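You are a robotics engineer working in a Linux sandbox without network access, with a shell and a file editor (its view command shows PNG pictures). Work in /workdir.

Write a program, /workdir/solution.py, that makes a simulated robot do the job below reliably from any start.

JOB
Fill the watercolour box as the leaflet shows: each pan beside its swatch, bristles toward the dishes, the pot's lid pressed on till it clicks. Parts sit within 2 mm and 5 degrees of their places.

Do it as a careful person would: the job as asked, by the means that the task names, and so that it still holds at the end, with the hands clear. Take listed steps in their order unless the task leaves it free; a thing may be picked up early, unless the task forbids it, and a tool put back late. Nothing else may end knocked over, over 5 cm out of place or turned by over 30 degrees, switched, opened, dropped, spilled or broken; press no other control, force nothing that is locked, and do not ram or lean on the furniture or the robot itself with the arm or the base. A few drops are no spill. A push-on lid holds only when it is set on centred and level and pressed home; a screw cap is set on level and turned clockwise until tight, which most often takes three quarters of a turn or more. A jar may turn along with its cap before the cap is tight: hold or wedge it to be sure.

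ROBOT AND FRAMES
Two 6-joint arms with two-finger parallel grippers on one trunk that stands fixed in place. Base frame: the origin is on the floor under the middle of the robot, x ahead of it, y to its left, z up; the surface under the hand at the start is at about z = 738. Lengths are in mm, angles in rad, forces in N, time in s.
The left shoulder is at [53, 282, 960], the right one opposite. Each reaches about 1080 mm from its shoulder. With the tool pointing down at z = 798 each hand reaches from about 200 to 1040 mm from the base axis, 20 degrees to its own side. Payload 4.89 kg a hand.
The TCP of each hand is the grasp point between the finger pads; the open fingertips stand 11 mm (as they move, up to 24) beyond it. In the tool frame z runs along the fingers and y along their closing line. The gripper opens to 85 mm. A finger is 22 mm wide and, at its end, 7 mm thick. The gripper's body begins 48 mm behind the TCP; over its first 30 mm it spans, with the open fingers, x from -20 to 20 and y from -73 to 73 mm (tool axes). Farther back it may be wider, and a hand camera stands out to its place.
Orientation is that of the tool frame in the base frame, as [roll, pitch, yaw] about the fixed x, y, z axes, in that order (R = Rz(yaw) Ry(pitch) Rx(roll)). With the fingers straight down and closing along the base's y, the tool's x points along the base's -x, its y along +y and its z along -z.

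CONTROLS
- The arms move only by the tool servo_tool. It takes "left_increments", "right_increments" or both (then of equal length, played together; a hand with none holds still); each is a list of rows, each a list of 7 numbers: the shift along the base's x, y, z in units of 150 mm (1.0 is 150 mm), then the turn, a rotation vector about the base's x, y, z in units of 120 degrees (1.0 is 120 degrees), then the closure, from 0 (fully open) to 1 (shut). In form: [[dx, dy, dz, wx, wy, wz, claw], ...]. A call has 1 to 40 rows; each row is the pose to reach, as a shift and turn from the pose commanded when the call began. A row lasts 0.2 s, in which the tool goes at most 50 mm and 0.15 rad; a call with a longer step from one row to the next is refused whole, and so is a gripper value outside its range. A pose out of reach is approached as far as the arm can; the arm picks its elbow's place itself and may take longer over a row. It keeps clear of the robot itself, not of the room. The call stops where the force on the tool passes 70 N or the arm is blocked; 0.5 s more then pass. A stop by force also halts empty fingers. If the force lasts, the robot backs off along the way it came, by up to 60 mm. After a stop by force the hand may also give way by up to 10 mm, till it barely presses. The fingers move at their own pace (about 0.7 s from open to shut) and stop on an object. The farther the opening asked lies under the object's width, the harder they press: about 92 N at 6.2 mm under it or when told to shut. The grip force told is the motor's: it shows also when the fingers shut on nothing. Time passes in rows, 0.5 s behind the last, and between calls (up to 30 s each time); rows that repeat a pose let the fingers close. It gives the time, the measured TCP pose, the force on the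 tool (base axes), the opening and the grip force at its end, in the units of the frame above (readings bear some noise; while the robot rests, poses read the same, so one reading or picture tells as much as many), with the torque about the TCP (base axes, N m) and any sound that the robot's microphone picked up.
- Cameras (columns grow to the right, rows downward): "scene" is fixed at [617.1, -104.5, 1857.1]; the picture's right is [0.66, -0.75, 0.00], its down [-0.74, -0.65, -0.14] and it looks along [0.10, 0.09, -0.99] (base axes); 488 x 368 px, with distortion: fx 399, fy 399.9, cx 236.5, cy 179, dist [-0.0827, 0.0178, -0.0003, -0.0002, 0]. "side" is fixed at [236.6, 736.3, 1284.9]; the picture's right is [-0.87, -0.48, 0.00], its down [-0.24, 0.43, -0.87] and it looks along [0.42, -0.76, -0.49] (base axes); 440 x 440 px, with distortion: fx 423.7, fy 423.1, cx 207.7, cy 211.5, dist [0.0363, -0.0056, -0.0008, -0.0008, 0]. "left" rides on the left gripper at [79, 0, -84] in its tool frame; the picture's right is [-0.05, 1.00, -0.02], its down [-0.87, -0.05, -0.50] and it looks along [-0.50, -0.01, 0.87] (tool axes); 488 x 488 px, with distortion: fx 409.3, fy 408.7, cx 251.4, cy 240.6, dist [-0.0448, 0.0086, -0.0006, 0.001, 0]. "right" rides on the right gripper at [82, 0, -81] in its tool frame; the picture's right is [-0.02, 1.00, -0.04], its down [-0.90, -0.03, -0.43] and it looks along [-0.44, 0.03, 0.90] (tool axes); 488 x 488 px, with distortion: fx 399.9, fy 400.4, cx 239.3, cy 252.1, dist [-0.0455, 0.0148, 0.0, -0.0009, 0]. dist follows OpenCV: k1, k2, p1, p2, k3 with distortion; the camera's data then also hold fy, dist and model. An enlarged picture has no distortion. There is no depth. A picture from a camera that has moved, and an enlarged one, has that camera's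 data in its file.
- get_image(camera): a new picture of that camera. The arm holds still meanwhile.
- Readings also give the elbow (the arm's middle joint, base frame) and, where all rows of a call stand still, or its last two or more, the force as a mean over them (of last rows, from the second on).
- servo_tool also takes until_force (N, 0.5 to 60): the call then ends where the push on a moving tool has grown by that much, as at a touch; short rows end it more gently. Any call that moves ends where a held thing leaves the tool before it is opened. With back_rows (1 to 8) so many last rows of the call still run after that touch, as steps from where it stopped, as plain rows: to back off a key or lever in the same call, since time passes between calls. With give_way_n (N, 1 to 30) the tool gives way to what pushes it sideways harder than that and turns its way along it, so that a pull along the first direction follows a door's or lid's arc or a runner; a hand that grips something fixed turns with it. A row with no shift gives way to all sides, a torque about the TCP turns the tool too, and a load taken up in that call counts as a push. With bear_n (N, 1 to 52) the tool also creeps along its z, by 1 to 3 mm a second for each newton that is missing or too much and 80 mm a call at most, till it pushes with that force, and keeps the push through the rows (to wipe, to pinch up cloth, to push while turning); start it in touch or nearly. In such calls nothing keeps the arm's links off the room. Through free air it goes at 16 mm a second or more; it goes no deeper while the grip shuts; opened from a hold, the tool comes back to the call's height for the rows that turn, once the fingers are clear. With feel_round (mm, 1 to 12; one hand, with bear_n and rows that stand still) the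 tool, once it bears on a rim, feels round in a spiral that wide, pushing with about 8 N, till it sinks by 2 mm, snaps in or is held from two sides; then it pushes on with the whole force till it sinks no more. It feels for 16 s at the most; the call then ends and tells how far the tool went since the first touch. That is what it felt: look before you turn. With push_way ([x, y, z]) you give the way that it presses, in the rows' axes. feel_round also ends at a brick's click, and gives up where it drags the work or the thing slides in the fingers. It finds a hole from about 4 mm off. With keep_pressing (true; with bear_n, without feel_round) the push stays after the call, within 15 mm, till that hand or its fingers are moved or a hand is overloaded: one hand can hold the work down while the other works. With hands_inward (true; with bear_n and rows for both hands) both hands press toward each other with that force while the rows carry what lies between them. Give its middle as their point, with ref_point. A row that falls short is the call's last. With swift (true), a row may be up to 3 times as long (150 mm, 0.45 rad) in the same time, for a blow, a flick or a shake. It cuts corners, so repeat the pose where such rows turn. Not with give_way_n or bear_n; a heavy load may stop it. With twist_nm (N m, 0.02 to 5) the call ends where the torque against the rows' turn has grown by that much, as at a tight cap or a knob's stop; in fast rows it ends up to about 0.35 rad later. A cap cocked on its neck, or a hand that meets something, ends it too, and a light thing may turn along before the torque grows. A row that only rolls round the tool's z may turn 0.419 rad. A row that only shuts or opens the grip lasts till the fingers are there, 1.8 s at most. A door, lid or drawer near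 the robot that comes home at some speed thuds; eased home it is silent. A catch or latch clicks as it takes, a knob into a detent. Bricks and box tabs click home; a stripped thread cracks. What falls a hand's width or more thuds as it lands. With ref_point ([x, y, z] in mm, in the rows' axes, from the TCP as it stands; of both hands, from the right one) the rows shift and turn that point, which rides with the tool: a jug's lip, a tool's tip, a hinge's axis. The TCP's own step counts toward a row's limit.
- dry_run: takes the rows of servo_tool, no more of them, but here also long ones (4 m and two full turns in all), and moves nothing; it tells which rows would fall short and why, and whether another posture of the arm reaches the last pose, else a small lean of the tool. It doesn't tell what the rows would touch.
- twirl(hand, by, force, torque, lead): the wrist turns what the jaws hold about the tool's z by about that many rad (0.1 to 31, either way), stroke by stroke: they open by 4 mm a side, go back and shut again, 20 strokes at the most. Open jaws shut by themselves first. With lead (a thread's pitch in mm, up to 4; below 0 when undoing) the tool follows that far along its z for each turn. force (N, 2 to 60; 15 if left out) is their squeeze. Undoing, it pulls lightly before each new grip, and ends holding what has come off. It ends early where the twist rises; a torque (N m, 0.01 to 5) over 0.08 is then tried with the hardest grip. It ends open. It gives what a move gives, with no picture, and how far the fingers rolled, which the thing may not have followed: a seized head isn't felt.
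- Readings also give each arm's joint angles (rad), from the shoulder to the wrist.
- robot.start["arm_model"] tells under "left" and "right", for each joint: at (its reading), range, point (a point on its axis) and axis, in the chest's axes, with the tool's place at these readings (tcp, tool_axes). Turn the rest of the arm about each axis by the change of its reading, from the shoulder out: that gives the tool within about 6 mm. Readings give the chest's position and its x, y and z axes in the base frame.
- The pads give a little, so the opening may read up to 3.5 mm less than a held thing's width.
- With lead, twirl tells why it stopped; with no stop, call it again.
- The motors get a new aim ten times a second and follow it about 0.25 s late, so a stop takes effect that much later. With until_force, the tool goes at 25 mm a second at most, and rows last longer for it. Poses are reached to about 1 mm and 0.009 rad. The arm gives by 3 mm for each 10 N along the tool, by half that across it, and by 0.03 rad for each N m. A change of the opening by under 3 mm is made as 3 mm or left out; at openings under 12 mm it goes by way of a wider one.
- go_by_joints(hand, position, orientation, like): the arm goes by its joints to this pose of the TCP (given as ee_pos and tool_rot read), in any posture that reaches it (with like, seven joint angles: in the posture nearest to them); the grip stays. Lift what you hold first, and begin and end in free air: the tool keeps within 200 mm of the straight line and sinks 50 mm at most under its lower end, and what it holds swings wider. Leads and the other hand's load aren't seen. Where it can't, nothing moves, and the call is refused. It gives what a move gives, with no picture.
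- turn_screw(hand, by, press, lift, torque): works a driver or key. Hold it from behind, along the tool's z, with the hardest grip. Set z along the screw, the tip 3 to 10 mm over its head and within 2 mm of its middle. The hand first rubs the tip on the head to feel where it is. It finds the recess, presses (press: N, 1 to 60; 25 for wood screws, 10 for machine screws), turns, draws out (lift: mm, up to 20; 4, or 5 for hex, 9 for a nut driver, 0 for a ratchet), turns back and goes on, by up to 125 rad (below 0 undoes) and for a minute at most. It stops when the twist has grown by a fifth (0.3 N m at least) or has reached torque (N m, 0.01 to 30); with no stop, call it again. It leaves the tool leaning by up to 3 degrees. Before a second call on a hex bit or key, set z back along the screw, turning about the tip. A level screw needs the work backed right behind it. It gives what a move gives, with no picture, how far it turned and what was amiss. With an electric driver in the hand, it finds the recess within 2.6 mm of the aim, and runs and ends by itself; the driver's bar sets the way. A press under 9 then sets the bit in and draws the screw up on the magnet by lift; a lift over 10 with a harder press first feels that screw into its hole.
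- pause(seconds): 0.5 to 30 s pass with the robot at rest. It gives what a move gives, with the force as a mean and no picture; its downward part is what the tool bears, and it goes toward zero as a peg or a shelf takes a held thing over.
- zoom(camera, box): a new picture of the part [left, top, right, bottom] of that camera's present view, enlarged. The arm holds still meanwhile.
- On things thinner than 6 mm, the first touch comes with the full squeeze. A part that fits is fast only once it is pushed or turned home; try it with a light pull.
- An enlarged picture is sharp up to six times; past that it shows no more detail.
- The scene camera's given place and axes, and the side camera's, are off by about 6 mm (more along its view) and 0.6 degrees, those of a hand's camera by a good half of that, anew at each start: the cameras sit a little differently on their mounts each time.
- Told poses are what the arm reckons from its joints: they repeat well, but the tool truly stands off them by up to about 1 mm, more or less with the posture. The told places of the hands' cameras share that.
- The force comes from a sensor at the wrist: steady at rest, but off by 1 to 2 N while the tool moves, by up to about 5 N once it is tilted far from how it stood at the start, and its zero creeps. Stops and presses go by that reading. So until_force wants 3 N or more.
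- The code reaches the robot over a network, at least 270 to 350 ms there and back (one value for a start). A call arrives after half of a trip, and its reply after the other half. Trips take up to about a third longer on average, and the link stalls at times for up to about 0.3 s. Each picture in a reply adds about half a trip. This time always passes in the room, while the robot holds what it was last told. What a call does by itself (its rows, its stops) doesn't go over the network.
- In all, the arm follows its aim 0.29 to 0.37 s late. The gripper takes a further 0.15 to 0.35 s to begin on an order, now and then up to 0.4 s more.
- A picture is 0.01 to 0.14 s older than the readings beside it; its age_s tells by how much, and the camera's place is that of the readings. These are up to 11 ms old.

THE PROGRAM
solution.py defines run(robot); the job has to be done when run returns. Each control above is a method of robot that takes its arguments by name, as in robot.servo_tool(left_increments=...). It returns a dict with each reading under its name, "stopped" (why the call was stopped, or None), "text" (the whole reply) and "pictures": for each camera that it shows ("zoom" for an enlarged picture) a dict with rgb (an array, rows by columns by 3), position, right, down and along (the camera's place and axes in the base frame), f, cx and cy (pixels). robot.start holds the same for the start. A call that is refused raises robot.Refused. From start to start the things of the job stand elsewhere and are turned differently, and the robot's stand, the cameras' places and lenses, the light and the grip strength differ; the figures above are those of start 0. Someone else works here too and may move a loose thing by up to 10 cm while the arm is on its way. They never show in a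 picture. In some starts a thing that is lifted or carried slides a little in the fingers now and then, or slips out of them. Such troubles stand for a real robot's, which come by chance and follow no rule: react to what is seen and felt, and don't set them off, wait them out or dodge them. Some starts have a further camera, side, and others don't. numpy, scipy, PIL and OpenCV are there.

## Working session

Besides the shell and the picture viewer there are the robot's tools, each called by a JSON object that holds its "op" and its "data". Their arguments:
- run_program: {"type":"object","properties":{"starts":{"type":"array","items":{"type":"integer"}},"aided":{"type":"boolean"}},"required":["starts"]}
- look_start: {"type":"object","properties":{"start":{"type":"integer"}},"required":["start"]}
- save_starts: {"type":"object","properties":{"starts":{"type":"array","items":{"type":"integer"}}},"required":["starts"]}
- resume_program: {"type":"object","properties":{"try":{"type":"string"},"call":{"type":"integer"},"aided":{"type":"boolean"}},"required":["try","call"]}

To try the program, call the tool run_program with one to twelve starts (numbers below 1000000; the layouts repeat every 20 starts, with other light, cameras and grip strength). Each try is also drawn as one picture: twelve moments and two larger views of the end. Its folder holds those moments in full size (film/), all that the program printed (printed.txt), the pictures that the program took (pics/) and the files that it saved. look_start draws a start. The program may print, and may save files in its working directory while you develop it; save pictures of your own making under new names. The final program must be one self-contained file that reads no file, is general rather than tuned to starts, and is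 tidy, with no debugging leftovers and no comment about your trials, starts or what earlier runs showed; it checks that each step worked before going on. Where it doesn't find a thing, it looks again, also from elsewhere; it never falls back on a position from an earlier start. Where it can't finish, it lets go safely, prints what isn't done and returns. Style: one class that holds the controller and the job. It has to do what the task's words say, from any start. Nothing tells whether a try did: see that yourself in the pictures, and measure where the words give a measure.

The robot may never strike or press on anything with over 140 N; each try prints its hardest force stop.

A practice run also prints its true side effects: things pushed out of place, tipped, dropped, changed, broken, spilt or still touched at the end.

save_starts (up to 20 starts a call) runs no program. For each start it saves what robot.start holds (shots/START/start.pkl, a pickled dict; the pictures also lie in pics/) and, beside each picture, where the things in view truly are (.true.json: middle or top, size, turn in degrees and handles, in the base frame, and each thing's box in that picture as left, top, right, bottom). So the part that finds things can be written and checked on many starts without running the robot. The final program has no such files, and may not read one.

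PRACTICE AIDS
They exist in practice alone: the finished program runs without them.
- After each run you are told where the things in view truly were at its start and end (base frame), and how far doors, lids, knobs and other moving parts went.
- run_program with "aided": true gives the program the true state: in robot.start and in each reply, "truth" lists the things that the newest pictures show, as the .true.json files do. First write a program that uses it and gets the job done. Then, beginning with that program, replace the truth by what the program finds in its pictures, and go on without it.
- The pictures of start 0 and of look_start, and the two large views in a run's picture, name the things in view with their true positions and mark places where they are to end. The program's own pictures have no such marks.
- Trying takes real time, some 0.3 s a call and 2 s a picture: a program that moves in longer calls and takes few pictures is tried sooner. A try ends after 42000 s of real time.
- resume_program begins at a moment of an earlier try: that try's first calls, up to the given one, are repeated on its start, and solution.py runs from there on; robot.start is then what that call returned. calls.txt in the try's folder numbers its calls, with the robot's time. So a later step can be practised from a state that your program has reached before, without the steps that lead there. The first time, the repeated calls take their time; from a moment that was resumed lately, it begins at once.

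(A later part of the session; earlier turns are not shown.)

```bash
cd /workdir && cat src/c_see.py
```

```text
    # ------------------------------------------------------------------ pictures

    def make_view(self, picture, hand=None):
        told = shift(*picture["position"])
        told[:3, :3] = np.transpose([picture["right"], picture["down"], picture["along"]])
        smooth = cv2.GaussianBlur(np.float32(picture["rgb"]), (0, 0), 1, sigmaY=2)
        grain = np.median(norm(np.gradient(smooth, axis=1), axis=2))
        view = SimpleNamespace(
            rgb=np.asarray(picture["rgb"]), hand=hand, told=told, pose=told, fingers=[],
            focal=np.array([picture["f"], picture.get("fy", picture["f"])]),
            centre=np.array([picture["cx"], picture["cy"]]) - 0.5,
            dist=picture.get("dist", np.zeros(5)), faint=max(1.2, 2.5 * grain))
        if hand:
            view.pose = shift(*self.arm_error[hand]) @ told @ self.mount_error[hand]
            view.mount = inv(self.tool(hand)) @ shift(*self.arm_error[hand]) @ told
            solids = self.fingers(self.reading[hand + "_width"])
            solids.append(block(np.eye(4), (-20, -73, -78), (22, 73, -44)))
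            view.fingers = [(self.tool(hand) @ pose, half + 0.7) for pose, half in solids]
        return view

    @staticmethod
    def project(view, points):
        """The pixels at which points appear."""
        local = (points - view.pose[:3, 3]) @ view.pose[:3, :3]
        depth = np.maximum(local[..., 2], 1)
        x, y = np.clip(local[..., 0] / depth, -1.1, 1.1), np.clip(local[..., 1] / depth, -1.1, 1.1)
        k1, k2, p1, p2, k3 = view.dist
        r = x * x + y * y
        gain = 1 + r * (k1 + r * (k2 + r * k3))
        bent = (x * gain + 2 * p1 * x * y + p2 * (r + 2 * x * x),
                y * gain + 2 * p2 * x * y + p1 * (r + 2 * y * y))
        return np.stack(bent, axis=-1) * view.focal + view.centre

    def shows(self, view, points, solids=()):
        """Which points are in the picture and not covered by the fingers or the solids."""
        pixels = self.project(view, points)
        inside = ((pixels > 4) & (pixels < np.array(view.rgb.shape[1::-1]) - 5)).all(1)
        inside[inside] = ~self.hidden(view.pose[:3, 3], points[inside], [*view.fingers, *solids])
        return inside

    @staticmethod
    def sample(image, pixels):
        return cv2.remap(np.float32(image), np.float32(pixels), None, cv2.INTER_LINEAR,
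                         borderMode=cv2.BORDER_REPLICATE)

    def colour(self, view, points, solids=()):
        """The median colour at the points, or None if most of them are out of sight."""
        seen = self.shows(view, points, solids)
        if seen.mean() < 0.4:
            return None
        return np.median(self.sample(view.rgb, self.project(view, points[seen])[None])[0], axis=0)

    def snap(self, hand, points=None):
        """A picture from the hand's camera, enlarged on the points if there are any."""
        if points is None:
            return self.make_view(self.robot.get_image(camera=hand)["pictures"][hand], hand)
        lens = self.lens[hand]
        lens.pose = self.tool(hand) @ self.mount[hand] @ self.mount_error[hand]
        limit = np.array(lens.rgb.shape[1::-1])
        pixels = np.clip(self.project(lens, points), 0, limit)
        size = int(np.clip(np.ptp(pixels, axis=0).max(), limit.min() / 4, limit.min()))
        corner = np.clip((pixels.min(0) + pixels.max(0) - size) / 2, 0, limit - size).astype(int)
        reply = self.robot.zoom(camera=hand, box=[*corner.tolist(), *(corner + size).tolist()])
        return self.make_view(reply["pictures"]["zoom"], hand)

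    def vantage(self, hand, point, distance, yaw=0.0, lean=0.0, sway=0.0):
        """A free tool pose from which the camera sees the point, or None.

        The fingers lean away from the arm's base (further where the reach asks for it) and
        sway to the side."""
        out = unit(self.outward(hand, point))
        sight = unit(self.mount[hand][:3, 2] + [0.15, 0, 0])
        target = self.mount[hand][:3, 3] + distance * sight
        solids, obstacles = self.gripper(hand, WIDE) + self.load(hand), self.obstacles()
        for tilt in np.arange(lean, 42 * DEG, 6 * DEG):
            tipped = turn(*(np.cross(out, [0, 0, 1]) * tilt + out * sway))
            pose = shift(*point) @ tipped @ turn(0, 0, yaw) @ DOWN @ shift(*-target)
            if self.posture(hand, pose, 0.3) is not None and self.gap(solids, obstacles, pose) > 15:
                return pose
        return None

    def look(self, hand, point, distance, yaw=0.0, lean=0.0, sway=0.0, frame=None):
        """Go and take a picture of a point; returns a list with that view, or an empty one."""
        pose = self.vantage(hand, point, distance, yaw, lean, sway)
        if pose is None:
            return []
        self.make_room(hand)
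        if not self.load(hand):
            self.opening[hand] = WIDE
        self.travel(hand, pose)
        view = self.snap(hand, frame)
        view.fingers += self.load(hand, self.tool(hand))
        return [view]

    # ------------------------------------------------------------------ edge models

    @staticmethod
    def segment(start, end, spacing, sense=0):
        """Points along a straight edge, each followed by the edge's direction and its sense.

        The sense is 1 if the edge is brighter on its left, -1 if on its right, else 0."""
        start, run = np.array(start, float), np.subtract(end, start)
        count = max(2, int(norm(run) / spacing))
        shares = (np.arange(count)[:, None] + 1) / (count + 1)
        return np.hstack([start + shares * run, np.tile([*unit(run), sense], (count, 1))])

    def rectangle(self, middle, half_x, half_y, spacing, sense=0):
        corners = np.add(middle, [(half_x, half_y, 0), (-half_x, half_y, 0),
                                  (-half_x, -half_y, 0), (half_x, -half_y, 0)])
        return [self.segment(corners[i - 1], corners[i], spacing, sense) for i in range(4)]

    def cuboid(self, low, high, eye, spacing):
        """The edges of a cuboid that border on a face turned to the eye."""
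        bounds, edges = np.array([low, high], float), []
        facing = np.array([eye < bounds[0], eye > bounds[1]])
        for axis, i, j in product(range(3), (0, 1), (0, 1)):
            if facing[i, axis - 1] or facing[j, axis - 2]:
                ends = bounds.copy()
                ends[:, axis - 1], ends[:, axis - 2] = bounds[i, axis - 1], bounds[j, axis - 2]
                edges.append(self.segment(*ends, spacing))
        return edges

    def box_edges(self):
        edges = self.rectangle((0, -40, -0.3), 84.8, 140, 10)
        for x in (SWATCH_X, -SWATCH_X):
            edges += self.rectangle((x, 0, LABEL_HEIGHT), 6, 84, 8, 1)
            for y in CELLS:
                edges += self.rectangle((x, y, LABEL_HEIGHT), 4.7, 10.4, 3, -1)
        return edges

    def pan_edges(self, eye):
        edges = self.cuboid((-15.5, -10, -5.7), (15.5, 10, 7.5), eye, 2)
        if eye[2] > 0.25 * norm(eye):
            for edge in self.rectangle((0, 0, 7.5), 14.25, 8.75, 2, -1):
                outside = np.cross(edge[0, 3:6], [0, 0, 1])
                if outside @ (eye - edge[0, :3]) < 0:
                    edge[:, 2] += 0.7
                edges.append(edge)
        return edges

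    def rail_edges(self, eye):
        edges = self.cuboid((-19.9, -88, -6), (19.9, 88, 6.9), eye, 6)
        for y in CELLS if eye[2] > 7 else ():
            edges += self.rectangle((0, y, 6.9), 16.1, 10.6, 5)
        return edges

    @staticmethod
    def brush_edges(eye):
        """Both flanks, the two ends of the ferrule and the butt; the bristles point to -y."""
        stations = [-82.3, -74, -66, -60.1, -40.1, -29, 69, 80.5, 82.3]
        radii = [0.2, 2.4, 3.5, 3.0, 3.85, 4.95, 5.0, 3.2, 1.5]
        front = unit(eye * [1, 0, 1])
        side, along = np.cross(front, [0, 1, 0]), np.array([0, 1.0, 0])
        y = np.arange(-78, 80, 3.0)[:, None]
        radius = np.interp(y, stations, radii)
        slope = np.interp(y + 0.5, stations, radii) - np.interp(y - 0.5, stations, radii)
        edges = [np.hstack([y * along + way * radius * side, unit(along + way * slope * side)])
                 for way in (1, -1)]
        arc = np.linspace(-0.7, 0.7, 10)[:, None]
        butt = -2.2 if eye[1] > 82 else 2.2
        for y, radius in ((-60.1, 3.0), (-40.1, 3.85), (82, butt)):
            edges.append(np.hstack([y * along + radius * (np.cos(arc) * front + np.sin(arc) * side),
                                    np.cos(arc) * side - np.sin(arc) * front]))
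        return [np.pad(edge, ((0, 0), (0, 1))) for edge in edges]

    def round_edges(self, kind, eye):
        radius, _, height = HALF[kind]
        arc = np.linspace(0, 2 * np.pi, 56, endpoint=False)
        ring = np.stack([np.cos(arc), np.sin(arc), arc, -np.sin(arc), np.cos(arc), arc, arc], 1)
        front = ring[:, :2] @ eye[:2] > radius
        foot = {"dish": 1.4, "pot": 0.8, "lid": 0.3}[kind] - height
        mouth = -height if kind == "lid" else height

        def circle(size, z, sense=0):
            return ring * [size, size, 0, 1, 1, 0, 0] + [0, 0, z, 0, 0, 0, sense]

        edges = [circle(radius, z)[front | (eye[2] / z > 1)] for z in (height - 0.1, foot)]
        if eye[2] / mouth > 1:
            edges.append(circle(radius - (3.15 if kind == "dish" else 2.1), mouth, -np.sign(mouth)))
        if norm(eye[:2]) > 2 * radius:
            for way in (1, -1):
                angle = np.arctan2(eye[1], eye[0]) + way * np.arccos(radius / norm(eye[:2]))
                x, y = radius * np.cos(angle), radius * np.sin(angle)
                edges.append(self.segment((x, y, foot), (x, y, height), 3))
        return edges

    def edges(self, kind, pose, eye):
        """Points, directions and senses of the edges that a thing at this pose shows to the eye."""
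        local = apply(inv(pose), eye) / self.scale
        if kind == "box":
            edges = self.box_edges()
        elif kind in ROUND:
            edges = self.round_edges(kind, local)
        else:
            edges = {"pan": self.pan_edges, "rail": self.rail_edges,
                     "brush": self.brush_edges}[kind](local)
        edges = np.vstack(edges)
        points, ways = apply(pose, edges[:, :3] * self.scale), edges[:, 3:6] @ pose[:3, :3].T
        across = norm(np.cross(ways, unit(points - eye)), axis=1) > 0.3
        return points[across], ways[across], edges[across, 6]

    # ------------------------------------------------------------------ fitting

    def trace(self, kind, pose, view, reach, solids):
        """For each point of the model's edges, the picture's edges within reach across it."""
        eye = view.pose[:3, 3]
        points, ways, senses = self.edges(kind, pose, eye)
        seen = self.shows(view, points, solids)
        if seen.sum() < 12:
            return None
        points, ways, senses = points[seen], ways[seen], senses[seen]
        pixels = self.project(view, points)
        along = unit(self.project(view, points + 0.1 * ways) - pixels)
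        across = along[:, ::-1] * [1, -1]
        normals = unit(np.cross(ways, points - eye))
        gain = ((self.project(view, points + 0.1 * normals) - pixels) * across).sum(1) / 0.1
        count = int(reach * np.median(np.abs(gain))) + 5
        steps = np.arange(-count, count + 1)
        beside = np.linspace(-1, 1, 5) * np.clip(np.median(np.abs(gain)), 2, 5)
        grid = (pixels[:, None, None] + beside[:, None, None] * along[:, None, None]
                + steps[:, None] * across[:, None, None])
        patch = self.sample(view.rgb, grid.reshape(-1, len(steps), 2)).reshape(*grid.shape[:3], 3)
        change = ndimage.gaussian_filter1d(patch.mean(1), 0.8, axis=1, order=1)
        slope = norm(change, axis=2)
        drift = np.tensordot(patch, beside / (beside @ beside), (1, 0))
        drift = norm(ndimage.gaussian_filter1d(drift, 0.8, axis=1), axis=2)
        before, after = np.roll(slope, 1, 1), np.roll(slope, -1, 1)
        crest = ((slope > before) & (slope >= after) & (slope > 2.2 * drift)
                 & (slope > 0.22 * ndimage.maximum_filter1d(slope, 9, axis=1)))
        crest &= change.sum(2) * (gain * senses)[:, None] >= 0
        crest[:, [0, -1]] = False
        strength = crest * slope ** 3 / (slope ** 3 + view.faint ** 3)
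        found = steps + crest * 0.5 * (after - before) / np.maximum(2 * slope - before - after, 1e-6)
        best = np.argsort(-strength * (1 - 0.3 * np.abs(steps) / count), axis=1)[:, :5]
        found, strength = np.take_along_axis(found, best, 1), np.take_along_axis(strength, best, 1)
        return SimpleNamespace(
            points=points, normals=normals, offsets=found / gain[:, None], strength=strength,
            blur=np.hypot(0.25, 0.55 / gain), pixels=pixels, across=across, gain=gain)

    def fit(self, kind, guess, views, spread, axes=np.eye(3), solids=()):
        """Fit a thing's edges to the views, from many starts round a guess.

        The spread tells how far off the guess may be, along and about the axes. The result has
        the pose, the share of the edges that were found and the evidence that they add up to."""
        basis = np.kron(np.eye(2), axes) * spread
        pose, total, matched = guess, np.zeros(6), np.zeros(1)
        size = 120 if kind == "box" else max(HALF[kind])
        extent = max(spread[:3]) + 0.5 * size * max(spread[3:])
        for share, starts in ((1, 40), (0.35, 24), (0, 1)):
            reach = 1.6 * share * extent + 0.8
            traces = [self.trace(kind, pose, view, reach, solids) for view in views]
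            traces = [trace for trace in traces if trace]
            if not traces:
                return SimpleNamespace(kind=kind, pose=guess, paint=None, count=0, support=0.0,
                                       evidence=-np.inf)
            points, normals, offsets, strength, blur = (
                np.concatenate([getattr(trace, name) for trace in traces]).astype(np.float32)
                for name in ("points", "normals", "offsets", "strength", "blur"))
            rates = np.hstack([normals, np.cross(points - pose[:3, 3], normals)]) @ basis
            squares = (rates[:, :, None] * rates[:, None]).reshape(-1, 36)
            steps = self.random.normal(0, 0.55 * share, (starts, 6))
            steps[:2] = 0
            widths = reach * np.resize([0.08, 0.3, 0.18], starts)[:, None]
            for fade in (1, 1, 0.7, 0.5, 0.35, 0.2, 0.1, 0, 0):
                width = np.float32(np.maximum(blur, fade * widths))
                moved = np.float32(steps @ rates.T)
                misses = offsets.T[:, None] - moved
                votes = strength.T[:, None] * np.exp(-np.minimum(0.5 * (misses / width) ** 2, 15))
                matched = votes.max(0)
                wanted = moved + (votes ** 2 * misses).sum(0) / ((votes ** 2).sum(0) + 1e-20)
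                weights = matched / (2 * width) ** 2
                steps = np.linalg.solve((weights @ squares).reshape(-1, 6, 6) + np.eye(6),
                                        ((weights * wanted) @ rates - total)[..., None])[..., 0]
            best = np.argmax(matched.sum(1) - 2 * ((total + steps) ** 2).sum(1))
            pose, total, matched = nudged(pose, basis @ steps[best]), total + steps[best], matched[best]
        return SimpleNamespace(kind=kind, pose=pose, paint=None, count=len(matched),
                               support=float(matched.mean()), evidence=float((matched - 0.35).sum()))

    def top_view(self, view, height, cell):
        """The picture laid on a level plane: points, their colours and which are in sight."""
        def plane(xs, ys):
            return np.stack(np.broadcast_arrays(xs[:, None], ys[None], height), axis=-1)

        rough = plane(np.arange(250, 1080, 8.0), np.arange(-720, 720, 8.0))
        solids = [] if self.mat is None else [self.leaflet()]
        seen = self.shows(view, rough.reshape(-1, 3), solids).reshape(rough.shape[:2])
        seen &= unit(view.pose[:3, 3] - rough)[..., 2] > 0.55
        bounds = rough[seen] if seen.any() else rough[0, :1]
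        low, high = bounds.min(0) - 8, bounds.max(0) + 8
        grid = plane(np.arange(low[0], high[0], cell), np.arange(low[1], high[1], cell))
        fineness = cell * view.focal[0] / (view.pose[2, 3] - height)
        smooth = cv2.GaussianBlur(np.float32(view.rgb), (0, 0), 0.4 * fineness)
        flat = cv2.GaussianBlur(self.sample(smooth, self.project(view, grid)), (0, 0), 0.7)
        return grid, flat, self.sample(seen, (grid[..., 1::-1] - rough[0, 0, 1::-1]) / 8) > 0.9

    def spot(self, kind, resting, view, cell):
        """Where the view shows the outline of a thing that rests so: (score, pose), best first.

        Edges are complex numbers of twice their angle, which lets a correlation match them."""
        points, ways, _ = self.edges(kind, resting, resting[:3, 3] + [0, 0, 1000])
        grid, flat, seen = self.top_view(view, np.median(points[:, 2]), cell)
        field = ((np.gradient(flat, axis=0) + 1j * np.gradient(flat, axis=1)) ** 2).sum(2)
        field *= seen / (ndimage.maximum_filter(np.abs(field), 5) + view.faint ** 2)
        spots, ways = (points[:, 0] + 1j * points[:, 1]) / cell, ways[:, 0] + 1j * ways[:, 1]
        radius = np.abs(spots).max()
        shape = [fft.next_fast_len(int(n + radius) + 2) for n in field.shape]
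        spectrum = fft.fft2(ndimage.gaussian_filter(np.complex64(field), 0.7), shape)
        span = 2 * np.pi if kind == "box" else np.pi
        upright = kind in ROUND and abs(resting[2, 2]) > 0.9
        scores, angles = np.zeros(field.shape), np.zeros(field.shape)
        for yaw in [0.0] if upright else np.arange(0, span, 2.2 / radius):
            turned, stencil = -spots * np.exp(1j * yaw), np.zeros(shape, np.complex64)
            np.add.at(stencil, (np.rint(turned.real).astype(int), np.rint(turned.imag).astype(int)),
                      -np.conj(ways * np.exp(1j * yaw)) ** 2 / len(spots))
            score = fft.ifft2(spectrum * fft.fft2(stencil)).real[:len(field), :field.shape[1]]
            angles[score > scores] = yaw
            scores = np.maximum(scores, score)
        peaks = (scores == ndimage.maximum_filter(scores, int(15 / cell))) & (scores > 0.2)
        return sorted(((score, shift(*point[:2], 0) @ turn(0, 0, yaw) @ resting) for score, point, yaw
                       in zip(scores[peaks], grid[peaks], angles[peaks])), key=lambda hit: -hit[0])

    def spot_brushes(self, height, view):
        """Where the view shows a blue-green streak like a handle: (score, pose), either way round."""
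        grid, flat, seen = self.top_view(view, height, 1.25)
        tint = np.log((flat[..., 1] + flat[..., 2] + 20) / (2 * flat[..., 0] + 20))
        tint = ndimage.white_tophat(ndimage.gaussian_filter(tint, 1), 15) * seen
        hits = []
        for threshold in (0.12, 0.22, 0.35):
            labels, _ = ndimage.label(tint > threshold)
            for label in np.nonzero(np.bincount(labels.ravel())[1:] > 200)[0]:
                points = grid[labels == label + 1]
                points, middle = points - points.mean(0), points.mean(0)
                way = np.linalg.eigh(points.T @ points)[1][:, 2]
                along = points @ way
                score = 1 - abs(np.ptp(along) / (HANDLE_LENGTH * self.scale) - 1)
                if score > 0.85 and norm(np.cross(points, way), axis=1).mean() < 4:
                    middle = middle + way * (along.min() + along.max()) / 2
                    back = shift(0, (HANDLE_LENGTH / 2 - HALF["brush"][1]) * self.scale, 0)
                    yaw = np.arctan2(-way[0], way[1])
                    hits += [(score, shift(*middle) @ turn(0, 0, yaw + flip) @ back)
                             for flip in (0, np.pi)]
        return hits
```

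```bash
cd /workdir && cat src/d_box.py src/e_parts.py
```

```text
    # ------------------------------------------------------------------ the box

    def box_in(self, view, guess):
        """The box as one uncalibrated view shows it near a guess or anywhere else, or None."""
        spread = [8, 8, 12, 0.01, 0.01, 0.03]
        found = self.fit("box", guess, [view], spread)
        for rise in (0, -18, 18):
            if found.support < 0.6:
                for _, pose in self.spot("box", shift(0, 0, guess[2, 3] + rise), view, 2.5)[:2]:
                    found = max(found, self.fit("box", pose, [view], spread),
                                key=lambda result: result.evidence)
        return found.pose if found.support >= 0.6 and found.evidence > 40 else None

    def find_box(self):
        """Find the box roughly: where it was, where the scene camera has it or along the table."""
        guesses = [] if self.box is None else [self.box]
        height = self.box[2, 3] if guesses else TABLE_GUESS + 27
        scene = self.make_view(self.robot.get_image(camera="scene")["pictures"]["scene"])
        guesses += [pose for _, pose in self.spot("box", shift(0, 0, height), scene, 4.0)[:1]]
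        guesses += [shift(x, y, height) for x in (700, 560) for y in (0, 200, -200)]
        for guess in guesses:
            hand = self.held.hand if self.held else "left" if guess[1, 3] > -100 else "right"
            point = np.minimum(guess[:3, 3], [820, np.inf, np.inf])
            for view in self.look(hand, point, 320, lean=10 * DEG):
                pose = self.box_in(view, guess)
                if pose is not None:
                    return levelled(pose)
        raise RuntimeError("the box was not found")

    def tour(self, hand):
        """Pictures of the box from many sides."""
        views = []
        for yaw, lean, sway, distance in ((0, 8, 0, 300), (0, 28, 0, 210), (-50, 0, 22, 230),
                                          (-100, 20, 0, 270), (-90, -12, -12, 200),
                                          (0, -18, 0, 220), (50, 0, -22, 230),
                                          (100, 20, 0, 270), (90, -12, 12, 200)):
            views += self.look(hand, self.box[:3, 3], distance, yaw * DEG, lean * DEG, sway * DEG)
        return views

    def swatch_points(self, view, pose):
        """Points on the swatches' edges, the pixels that show them and the way across each."""
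        trace = self.trace("box", pose, view, 1.0, [])
        votes = trace.strength * np.exp(-0.5 * (trace.offsets / trace.blur[:, None]) ** 2)
        offsets = trace.offsets[np.arange(len(votes)), votes.argmax(1)]
        model = apply(inv(pose), trace.points) / self.scale
        good = (votes.max(1) > 0.3) & (model[:, 2] > 0)
        pixels = trace.pixels + (offsets * trace.gain)[:, None] * trace.across
        return view, model[good], pixels[good], (trace.across / trace.gain[:, None])[good]

    def calibrate(self):
        """Measure the box's pose and scale, the cameras' mounts and the arms' disagreement."""
        def misses(values):
            self.box = shift(*values[:3]) @ turn(0, 0, values[3])
            self.scale = values[4]
            for hand, error in zip(SIDE, values[8:].reshape(2, 6)):
                self.arm_error[hand] = SIDE[hand] * values[5:8]
                self.mount_error[hand] = nudged(np.eye(4), error)
            for view in views:
                view.pose = shift(*self.arm_error[view.hand]) @ view.told @ self.mount_error[view.hand]
            rows = [0.3 * values[5:8], values[8:] * np.tile(np.repeat([0.05, 30], 3), 2)]
            for view, model, pixels, across in shots:
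                seen = self.project(view, apply(self.box, model * self.scale))
                rows.append(((seen - pixels) * across).sum(1))
            return np.concatenate(rows)

        self.box = self.mat = self.find_box()
        views = self.tour("left") + self.tour("right")
        poses = [self.box_in(view, self.box) for view in views]
        values = np.r_[self.box[:3, 3], heading(self.box), self.scale, np.zeros(15)]
        for _ in range(2):
            shots = [self.swatch_points(*pair) for pair in zip(views, poses) if pair[1] is not None]
            if min(sum(shot[0].hand == hand for shot in shots) for hand in SIDE) < 5:
                raise RuntimeError("the cameras saw too little of the box")
            values = least_squares(misses, values, x_scale="jac", loss="soft_l1", f_scale=0.3).x
            scatter = np.std(misses(values))
            fits = [self.fit("box", self.box, [view], [1, 1, 1, 0.003, 0.003, 0.005]) for view in views]
            poses = [found.pose if found.support > 0.6 else None for found in fits]
        if scatter > 0.5:
            raise RuntimeError("the views of the box disagree")
        print(f"box at {self.box[:3, 3].round(1)}, turned {values[3] / DEG:.2f} deg, "
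              f"scale {self.scale:.4f}, scatter {scatter:.2f} mm")
        for hand, mount in self.mount.items():
            steps = [between(mount, view.mount) for view in views if view.hand == hand]
            self.mount[hand] = nudged(mount, np.mean(steps, axis=0))
        self.mat = self.box
        return views

    def move_box(self, pose):
        """Take the box, with what lies in it, to stand at another place on the mat."""
        pose = placed(levelled(pose), np.r_[pose[:2, 3], self.box[2, 3]])
        for part in filter(self.in_box, self.parts):
            part.pose = pose @ inv(self.box) @ part.pose
        self.box = pose

    def track_box(self, views):
        """Follow the loose box in views that show enough of it; look for it if it is gone."""
        found = self.fit("box", self.box, views, [1.5, 1.5, 0.5, 0, 0, 0.006], solids=self.bodies())
        if found.count >= 45 and found.support > 0.45:
            self.move_box(found.pose)
        elif found.count >= 45:
            self.move_box(self.find_box())
            raise RuntimeError("the box had to be looked for again")

    def swatch_colour(self, x, y, views):
        """A swatch's colour as a share of the white beside it."""
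        inner = [(x + dx, y + dy, 0) for dx in (-2, 0, 2) for dy in (-6, -2, 2, 6)]
        white = [(x + dx, y - 14 * np.sign(y), 0) for dx in (-3, -1, 1, 3)]
        pairs = [[self.colour(view, apply(self.box, np.multiply(points, self.scale)))
                  for points in (inner, white)] for view in views]
        return np.median([one / (two + 1) for one, two in pairs
                          if one is not None and two is not None], axis=0)

    def lay_out(self, views):
        """List the seats in the leaflet's order; in a row, the cell beside a brush rest is first."""
        def add(name, kind, x, y, rim, base=None, colour=None):
            place = np.multiply((x, y, rim - SINK[kind] + HALF[kind][2]), self.scale)
            self.seats[name] = SimpleNamespace(name=name, kind=kind, place=place, colour=colour,
                                               base=self.seats.get(base), part=None)

        rows = (("far", 1), ("near", -1))
        for row, way in rows:
            add(f"{row} rail", "rail", way * RAIL_X, 0, 0)
        for row, way in rows:
            add(f"{row} brush", "brush", way * BRUSH_X, 0, REST_SPANS[0][1][2])
        for (row, way), cell in product(rows, (3, 0, 1, 2, 4, 5)):
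            add(f"{row} pan {cell + 1}", "pan", way * RAIL_X, CELLS[cell],
                2 * HALF["rail"][2] - SINK["rail"], f"{row} rail",
                self.swatch_colour(way * SWATCH_X, CELLS[cell], views))
        add("middle dish", "dish", 0, WELL_Y, 0)
        add("near dish", "dish", -WELL_X, WELL_Y, 0)
        add("pot", "pot", WELL_X, WELL_Y, 0)
        add("lid", "lid", WELL_X, WELL_Y, 2 * HALF["pot"][2] - SINK["pot"], "pot")

    # ------------------------------------------------------------------ finding parts

    def missing(self, kind):
        return COUNT[kind] - sum(part.kind == kind for part in self.parts)

    def corners(self, kind, pose, margin=0.0):
        return apply(pose, np.array(list(product((-1, 1), repeat=3))) * (self.half(kind) + margin))

    def alike(self, kind, pose, other, tolerance):
        """Whether a part takes up the same space in two poses."""
        apart = norm(self.corners(kind, pose)[:, None] - self.corners(kind, other), axis=2)
        return apart.min(1).max() < tolerance

    def views_on(self, pose, views):
        """The nearest few views that show a place."""
        point = pose[None, :3, 3]
        seeing = [view for view in views if self.shows(view, point, [self.leaflet()])[0]]
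        return sorted(seeing, key=lambda view: norm(view.pose[:3, 3] - point))[:5]

    def paint(self, pose, views, solids):
        """The colour of a pan's paint as a share of its rim's white, or None if out of sight."""
        inner = np.array(list(product((-9, -3, 3, 9), (-4, 0, 4), [8])))
        rim = np.vstack(self.rectangle((0, 0, 7.5), 14.9, 9.4, 2))
        rims = [rim[:, :3] + np.cross(rim[:, 3:6], [0, 0, out]) for out in np.linspace(-0.8, 0.8, 5)]
        inner, rims = apply(pose, inner * self.scale), apply(pose, np.multiply(rims, self.scale))
        shares = []
        for view in views:
            colour, seen = self.colour(view, inner, solids), self.shows(view, rims[2], solids)
            facing = unit(view.pose[:3, 3] - pose[:3, 3]) @ pose[:3, 2] > 0.2
            if facing and colour is not None and seen.sum() > 8:
                band = self.sample(view.rgb, self.project(view, rims[:, seen]))
                white = band[band.min(2).argmax(0), np.arange(seen.sum())]
                shares.append(colour / (np.median(white, axis=0) + 1))
        return np.median(shares, axis=0) if shares else None

    def measure(self, kind, guess, views, spread, solids):
        """Fit a part round a guess, and turned over too; a pan's top is told by its paint."""
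        found = self.fit(kind, guess, views, spread, solids=solids)
        if found.support < 0.3:
            return found
        butt = (2 * HALF["brush"][1] - HANDLE_LENGTH) * self.scale
        flip = shift(0, butt, 0) @ turn(0, 0, np.pi) if kind == "brush" else turn(np.pi, 0, 0)
        over = self.fit(kind, found.pose @ flip, views, CLOSE, solids=solids)
        if kind != "pan":
            clear = all((over.support - chance) * over.count > (found.support - chance) * found.count + 8
                        for chance in (0.12, 0.5))
            return over if clear else found
        for result in (found, over):
            result.paint = self.paint(result.pose, views, solids)
        return min(found, over, key=lambda result: 0.85 if result.paint is None else result.paint.min())

    def restings(self, kind, pose, eye):
        """The poses along a line of sight in which a part would lie on something or lean on it."""
        solids, (table, _, top) = self.obstacles(), self.levels()
        ray = (pose[:3, 3] - eye) / (pose[2, 3] - eye[2])

        def at(level, lying):
            return shift(*ray * (level - self.lowest(self.body(kind, lying)))) @ lying

        poses = []
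        for level in np.arange(table, top + 21, 10 * self.scale / 3):
            gap = self.gap(self.body(kind, at(level, pose)), solids)
            if -1.7 < gap < (11 if kind == "brush" else 1.7):
                poses.append(at(level, pose))
            if gap < -1 and level < table + 11:
                for axis, way in product((0, 1), (1, -1)):
                    length = 1.7 * np.abs(self.mat[:3, 1 - axis] @ pose[:3, :3]) @ self.half(kind)
                    tilt = way * np.arcsin(min(0.6, 10 / length)) * self.mat[:3, axis]
                    leaning = at(level, nudged(pose, np.r_[0, 0, 0, tilt]))
                    if -2.5 < self.gap(self.body(kind, leaning), solids) < 0.5:
                        poses.append(leaning)
        return poses

    def candidates(self, kind, lying, views):
        """Measured poses at the likeliest places where a part may lie in this way."""
        solids, mat = self.things(), self.levels()[1]
        resting = shift(0, 0, mat - self.lowest(self.body(kind, lying))) @ lying
        known = [solid for part in self.parts if not self.in_box(part)
                 for solid in self.body(part.kind, part.pose)]
        hits = []
        for view in views:
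            spotted = (self.spot_brushes(mat + 14 * self.scale, view) if kind == "brush"
                       else self.spot(kind, resting, view, 2.5 if kind == "rail" else 1.25)[:30])
            hits += [(score, pose, view.pose[:3, 3]) for score, pose in spotted]
        tried, results = [], []
        for _, pose, eye in sorted(hits, key=lambda hit: -hit[0]):
            if len(tried) >= 25 + 3 * self.missing(kind):
                break
            if self.hidden(eye, pose[None, :3, 3], known)[0] or any(
                    norm((pose - other)[:3] * [20, 20, 20, 1]) < 7 for other in tried):
                continue
            tried.append(pose)
            near = self.views_on(pose, views)
            fits = [self.fit(kind, guess, near, self.leeway(kind, guess), solids=solids)
                    for guess in self.restings(kind, pose, eye) if len(near) > 1]
            if fits:
                best = max(fits, key=lambda result: result.evidence)
                if best.support > 0.33:
                    results.append(self.measure(kind, best.pose, near, CLOSE, solids))
        return results

    def leeway(self, kind, pose):
        """How far a part may be from a rough guess; one that leans may be tilted otherwise too."""
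        yaw = 0.03 if kind in ("rail", "brush") else 0.07
        tilt = 0.02 if np.abs(pose[2, :3]).max() > 0.999 else 2 * yaw
        return [2, 2, 1.6, tilt, tilt, yaw]

    def discover(self, views, kinds=COUNT):
        """Add the parts of these kinds that are missing from the list and that the views show."""
        for kind in filter(self.missing, kinds):
            ways = [np.eye(4), turn(np.pi / 2, 0, 0), turn(0, np.pi / 2, 0)]
            found = [result for lying in ways[:{"pan": 3, "pot": 2}.get(kind, 1)]
                     for result in self.candidates(kind, lying, views)]
            for part in sorted(found, key=lambda result: -result.evidence):
                free = self.gap(self.body(kind, part.pose), self.obstacles()) > -5
                decoy = any(self.alike(kind, part.pose, pose, 3) for pose in self.decoys)
                if self.missing(kind) and part.support > 0.42 and free and not decoy:
                    self.parts.append(part)

    def sweep(self, stagger=0):
        """Overlapping pictures of the table round the box."""
        views = []
        for hand in sorted(SIDE, key=lambda name: name != self.hand):
            for column, y in enumerate((60, 200, 320, 440)):
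                rows = (-280, -170, -60, 50, 160)[:4 if column == 0 else 5]
                for x in rows[::1 if column % 2 else -1]:
                    point = apply(self.mat, [x - stagger, (y + stagger) * SIDE[hand] - 40, -18])
                    views += self.look(hand, point, 290, lean=-6 * DEG)
        return views

    def in_box(self, part):
        x, y, _ = apply(inv(self.box), part.pose[:3, 3]) / self.scale
        return BOX_SPAN[0][0] < x < BOX_SPAN[1][0] and BOX_SPAN[0][1] < y < BOX_SPAN[1][1]

    def handy(self, point):
        """The hand that is best placed for a point; the one at work is preferred."""
        return min(SIDE, key=lambda hand: max(780, norm(self.outward(hand, point)))
                   - 0.3 * SIDE[hand] * point[1] + 130 * (hand != self.hand))

    def search(self, part):
        """Strike a lost part from the list and look for it round its last place."""
        self.parts = [other for other in self.parts if other is not part]
        point = part.pose[:3, 3]
        hand, views = self.handy(point), []
        for x, y in ((0, 0), (-70, -70), (-70, 70), (60, 70), (60, -70)):
            views += self.look(hand, np.array([point[0] + x, point[1] + y, self.levels()[1]]), 290,
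                               lean=-12 * DEG)
        self.discover(views, [part.kind])

    def recognise(self, part, views, enough):
        """Measure a part anew if enough of its edges are found; returns the share that was."""
        kind, solids = part.kind, self.things(but=part)
        found = self.measure(kind, part.pose, views, self.leeway(kind, part.pose), solids)
        if found.support < 0.6:
            angles = np.minimum(0.25, 7 / np.hypot(np.roll(HALF[kind], 1), np.roll(HALF[kind], 2)))
            rough = self.fit(kind, part.pose, views, [3, 3, 3, *angles], part.pose[:3, :3], solids)
            if rough.support > found.support + 0.08:
                found = self.measure(kind, rough.pose, views, CLOSE, solids)
        if found.support > enough:
            part.pose, part.paint = found.pose, found.paint
        return found.support

    def inspect(self, part):
        """Measure a part from close by; returns whether it is still about where it was."""
        point, long = part.pose[:3, 3], part.kind in ("rail", "brush")
        hand, views = self.handy(point), []
        for yaw, lean, sway in ((0, 0, 20), (0, 0, -20), (60, 0, -10), (-60, 0, 10), (0, -15, 0)):
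            views += self.look(hand, point, 240 if long else 175, yaw * DEG, lean * DEG, sway * DEG,
                               self.corners(part.kind, part.pose, 8) if long else None)
            if len(views) < 2:
                continue
            if self.in_box(part):
                self.track_box(views)
            enough = 0.58 if len(views) == 2 else 0.45
            support = self.recognise(part, views, enough)
            if not 0.3 < support <= enough:
                return support > enough
        return False
```

```bash
cd /workdir && cat src/f_plan.py src/g_hand.py
```

```text
    # ------------------------------------------------------------------ planning

    def grips(self, part, target):
        """Ways to hold a part that suit how it lies and how it is to end: (cost, pose, width).

        The pose is the tool's in the part's frame. A part that is to be rolled by a quarter
        turn is held slantwise, so that the fingertips stay above both of its resting faces."""
        half, up, next_up = self.half(part.kind), upward(part.pose), upward(target)
        rolled = up @ next_up < 0.5
        spun = part.kind in ROUND and up[2] != 0 and not rolled
        for yaw in np.arange(0, 360, 15 if spun else 90) * DEG:
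            closing = turn(*up * yaw)[:3, :3] @ np.roll(up, 1)
            width = 2 * (half[0] if spun else np.abs(closing) @ half)
            if width > 60 or abs(closing @ next_up) > 0.1:
                continue
            along = next_up if rolled else np.cross(up, closing) * np.sign(closing.sum() + 0.01)
            if rolled:
                choices = [(abs(slant - 45) / 20, slant, 1.8, 0) for slant in (45, 36, 54, 28, 62)]
            else:
                heights = GRIP_HEIGHTS[part.kind] if up[2] > 0 else (4, 9)
                choices = [(abs(slant) / 5 + i + 0.3 * j, slant, height * self.scale, offset)
                           for slant in (0, 12, -12, 24, -24) for i, height in enumerate(heights)
                           for j, offset in enumerate(GRIP_OFFSETS.get(part.kind, [0]))]
            for cost, slant, height, offset in choices:
                ahead = -np.cos(slant * DEG) * up - np.sin(slant * DEG) * along
                side = np.cross(closing, ahead)
                tip = sum((height - np.abs(way) @ half + PAD_HALF_WIDTH * abs(side @ way)) * way
                          for way in ([up, next_up] if rolled else [up]))
                pose = shift(*(tip + offset * self.scale * along - self.fingertip(width) * ahead))
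                pose[:3, :3] = np.transpose([side, closing, ahead])
                yield cost, pose, width

    def room(self, hand, pose, width, solids):
        """The clearance that the open fingers can have round a part, and the opening for it."""
        best = (-np.inf, width)
        for margin in (4.5, 3, 2, 1.2):
            if best[0] >= margin:
                break
            gripper = self.gripper(hand, width + 2 * margin)
            gap = self.gap(gripper, solids, pose)
            if gap > 0:
                gap = self.gap(gripper, solids, shift(0, 0, 3.5) @ pose)
            best = max(best, (min(gap, margin), width + 2 * margin))
        return best

    def strain(self, hand, pose):
        """How awkward a pose is for an arm: far out, or with the camera turned outward."""
        out = self.outward(hand, pose[:3, 3] - 250 * pose[:3, 2])
        return 1 + unit(out) @ pose[:3, 0] + max(0, norm(out) - 860) / 40

    def access(self, hand, pose, width, solids, leans=(0,)):
        """How the hand can get to a pose, leaning outward if it has to, or None."""
        out, tip = self.outward(hand, pose[:3, 3]), apply(pose, [0, 0, self.fingertip(width)])
        for lean in np.multiply(leans, DEG):
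            tipped = shift(*tip) @ turn(*np.cross(unit(out), [0, 0, lean])) @ shift(*-tip)
            leaning = shift(0, 0, 6 * lean) @ tipped @ pose
            if self.strain(hand, leaning) < 5 and self.posture(hand, leaning) is not None:
                room, opening = self.room(hand, leaning, width, solids)
                if room > -0.3 and self.posture(hand, shift(0, 0, 40) @ leaning, 0.1) is not None:
                    return SimpleNamespace(pose=leaning, opening=opening,
                                           cost=40 * lean + max(0, 3 - room) ** 2)
        return None

    def plan(self, part, targets):
        """The easiest way to take a part to one of the targets, or None."""
        solids, tried, options = self.obstacles(but=part), {}, []

        def access(hand, pose, width, leans):
            key = (hand, len(leans), *pose[:3].round(2).ravel())
            if key not in tried:
                tried[key] = self.access(hand, pose, width, solids, leans)
            return tried[key]

        for (cost, grip, width), hand in product(self.grips(part, targets[0]), SIDE):
            cost += (hand != self.hand) + self.strain(hand, part.pose @ grip)
            cost += sum(1.5 for pose in self.mishaps
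                        if norm((pose - part.pose @ grip) * [40, 40, 40, 1]) < 9)
            options += [SimpleNamespace(hand=hand, grip=grip, width=width, target=target,
                                        cost=cost + self.strain(hand, target @ grip))
                        for target in targets]
        best = None
        for option in sorted(options, key=lambda option: option.cost):
            if best and option.cost >= best.cost:
                break
            option.take = access(option.hand, part.pose @ option.grip, option.width, (0, 3, 6, 10))
            leave = option.take and access(option.hand, option.target @ option.grip, option.width, (0,))
            if leave:
                option.cost += option.take.cost + leave.cost
                best = option if not best or option.cost < best.cost else best
        return best

    def stagings(self, part, lying):
        """Poses at free places on the mat, between the arms, in which to set a part down."""
        solids = self.things(but=part) + self.stands
        low, high = np.multiply(MAT_SPAN, self.scale)
        spots = apply(self.mat, list(product(np.arange(low[0] + 30, high[0] - 30, 15),
                                             np.arange(low[1] + 30, high[1] - 30, 15), [high[2]])))
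        spots[:, 2] -= self.lowest(self.body(part.kind, lying))
        poses, taken = [], []
        for spot in sorted(spots, key=lambda at: max(norm(self.outward(hand, at)) for hand in SIDE)):
            if len(taken) < 4 and all(norm(spot - other) > 70 for other in taken):
                turned = [placed(self.mat @ turn(0, 0, yaw * DEG) @ lying, spot)
                          for yaw in range(0, 360, 30)]
                free = [pose for pose in turned if self.gap(self.body(part.kind, pose), solids) > 17]
                poses, taken = poses + free, taken + [spot] * bool(free)
        return poses

    def detour(self, part):
        """A plan that rolls a tipped part toward upright or sets a part down for the other hand."""
        up = upward(part.pose)
        ways = [up] if up[2] > 0 else [np.eye(3)[2], up] if up[2] == 0 else [
            *(way * np.eye(3)[np.argmin(HALF[part.kind][:2])] for way in (1, -1)), up]
        for way in ways:
            targets = [pose for pose in self.stagings(part, facing_up(way))
                       if way is not up or norm(between(pose, part.pose) * [1, 1, 1, 60, 60, 60]) > 40]
            plan = targets and self.plan(part, targets)
            if plan:
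                return plan
        raise RuntimeError(f"there is no way to take hold of the {part.kind}")

    # ------------------------------------------------------------------ handling

    def pick(self, part, plan):
        """Take a part, after a last look that it is still there."""
        hand, take = plan.hand, inv(part.pose) @ plan.take.pose
        self.make_room(hand)
        self.opening[hand] = plan.take.opening
        self.travel(hand, part.pose @ take @ shift(0, 0, -34))
        view = self.snap(hand, self.corners("rail", part.pose) if part.kind == "rail" else None)
        found = self.fit(part.kind, part.pose, [view], [1.5, 1.5, 0.2, 0.004, 0.004, 0.03],
                         solids=self.things(but=part))
        if found.support < 0.4:
            raise RuntimeError(f"the {part.kind} is no longer where it was")
        part.pose = found.pose
        if self.move(hand, part.pose @ take, 3.5, until_force=7):
            raise RuntimeError(f"the fingers met something on their way to the {part.kind}")
        self.settle(hand, part.pose @ take, [[0, 0, 24]])
        width = self.jaws(hand, plan.width - SQUEEZE)
        if not self.gripping(hand) or width > plan.width + 1.5:
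            raise RuntimeError(f"the fingers did not close on the {part.kind}")
        if part.kind == "brush" and not self.in_box(part):
            self.stands.append(block(part.pose, *STAND_SPAN, self.scale))
        pose = inv(self.tool(hand)) @ part.pose
        closing = pose[:3, :3] @ plan.grip[:3, 1]
        pose = turn(*np.cross(closing, [0, 1, 0])) @ pose
        self.held = SimpleNamespace(hand=hand, part=part, width=plan.width,
                                    pose=placed(pose, (inv(self.tool(hand)) @ part.pose)[:3, 3] * [1, 0, 1]))
        self.move(hand, shift(0, 0, 24) @ self.tool(hand), 7)

    def check_load(self, view):
        """Measure how the part sits between the fingers."""
        hand, kind = self.held.hand, self.held.part.kind
        tool = view.pose @ inv(self.mount[hand] @ self.mount_error[hand])
        fits = [self.fit(kind, tool @ self.held.pose, [view], spread, tool[:3, :3], self.things())
                for spread in ([0.6, 0.3, 0.25, 0.005, 0.02, 0.005], [4, 0.3, 3, 0.005, 0.2, 0.005])]
        found = fits[fits[1].support > fits[0].support + 0.15]
        if found.support < 0.4:
            raise RuntimeError(f"the {kind} cannot be made out in the fingers")
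        self.held.pose = inv(tool) @ found.pose

    def release(self):
        """Open as far as there is room, and draw the fingers up."""
        hand, part, width = self.held.hand, self.held.part, self.held.width
        part.pose = self.tool(hand) @ self.held.pose
        _, opening = self.room(hand, shift(0, 0, 2) @ self.tool(hand), width, self.obstacles())
        self.held = None
        self.jaws(hand, opening)
        self.move(hand, shift(0, 0, 30) @ self.tool(hand), 5)

    def tip_in(self, target, sink):
        """Dip a corner of a rail into its pocket, slide it to the walls and lay the rail level."""
        half = self.half("rail")
        foot = placed(self.box, apply(target, [0, 0, -half[2]]))
        for slide, height, dip in ((1.8, 5, 1.7), (1.8, 0.3, 1.7), (-0.6, 0.3, 1.7), (-0.9, -3, 0)):
            tipped = shift(slide, slide, sink + height) @ turn(dip / half[1], -dip / half[0], 0)
            self.move(self.held.hand, foot @ tipped @ inv(foot) @ target @ inv(self.held.pose), 1.2,
                      until_force=8)

    def lower(self, target, sink):
        """Lower the held part toward a target till it bears; returns how much too high it is."""
        hand, kind, goal = self.held.hand, self.held.part.kind, target @ inv(self.held.pose)
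        above = shift(0, 0, sink + 2.5) @ goal
        if not self.access(hand, shift(0, 0, 2.5) @ goal, self.held.width, self.obstacles()):
            raise RuntimeError(f"the {kind} sits badly in the fingers")
        if kind == "rail" and sink:
            self.tip_in(target, sink)
        elif not self.move(hand, above, 3, until_force=7):
            self.settle(hand, above, self.corners(kind, self.held.pose))
        self.move(hand, shift(0, 0, -4.5) @ goal, 1.2, until_force=8)
        if kind == "lid":
            self.listen()
        return self.tool(hand)[2, 3] - goal[2, 3]

    def put(self, target, sink):
        """Set the held part down at a target, sunk by so much into the box or else on the mat."""
        hand, kind, in_box = self.held.hand, self.held.part.kind, inv(self.box) @ target
        self.travel(hand, shift(0, 0, sink + 10) @ target @ inv(self.held.pose))
        for offset in ((0, 0), (0, 0), (0.8, 0), (-0.8, 0), (0, 0.8), (0, -0.8)):
            view = self.snap(hand)
            self.check_load(view)
            if sink:
                view.fingers += self.load(hand, self.tool(hand))
                self.track_box([view])
            height = self.lower(shift(*offset, 0) @ self.box @ in_box, sink)
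            if height < (1.3 if kind == "rail" and sink else 3):
                return self.release()
            self.move(hand, shift(0, 0, max(4, sink + 9 - height)) @ self.tool(hand), 6)
        raise RuntimeError(f"the {kind} does not go in")

    def recover(self):
        """After a failed step: get the hand empty and clear of the work."""
        hand = self.hand
        self.mishaps.append(self.tool(hand))
        if self.held and not self.gripping(hand):
            part = self.held.part
            part.pose, self.held = self.tool(hand) @ self.held.pose, None
            self.move(hand, shift(0, 0, 30) @ self.tool(hand), 6)
            self.search(part)
        elif self.held:
            self.set_aside()
        elif self.lowest(self.gripper(hand), self.tool(hand)) < TABLE_GUESS + 70:
            if self.gripping(hand):
                self.jaws(hand, self.reading[hand + "_width"] + 5)
            self.move(hand, shift(0, 0, 30) @ self.tool(hand), 6)

    def set_aside(self):
        """Set the held part down on a free place if there is a way to one, else where it is."""
        hand, part = self.held.hand, self.held.part
        self.move(hand, shift(0, 0, 20) @ self.tool(hand), 6)
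        now = self.tool(hand) @ self.held.pose
        for target in sorted(self.stagings(part, facing_up(upward(now))),
                             key=lambda pose: norm(between(now, pose)[3:])):
            goal = target @ inv(self.held.pose)
            if self.access(hand, shift(0, 0, 4) @ goal, self.held.width, self.obstacles()):
                self.travel(hand, shift(0, 0, 25) @ goal)
                break
        drop = self.lowest(self.load(hand, self.tool(hand))) - self.levels()[0] + 5
        self.move(hand, shift(0, 0, -drop) @ self.tool(hand), 1.5, until_force=5)
        self.release()
```

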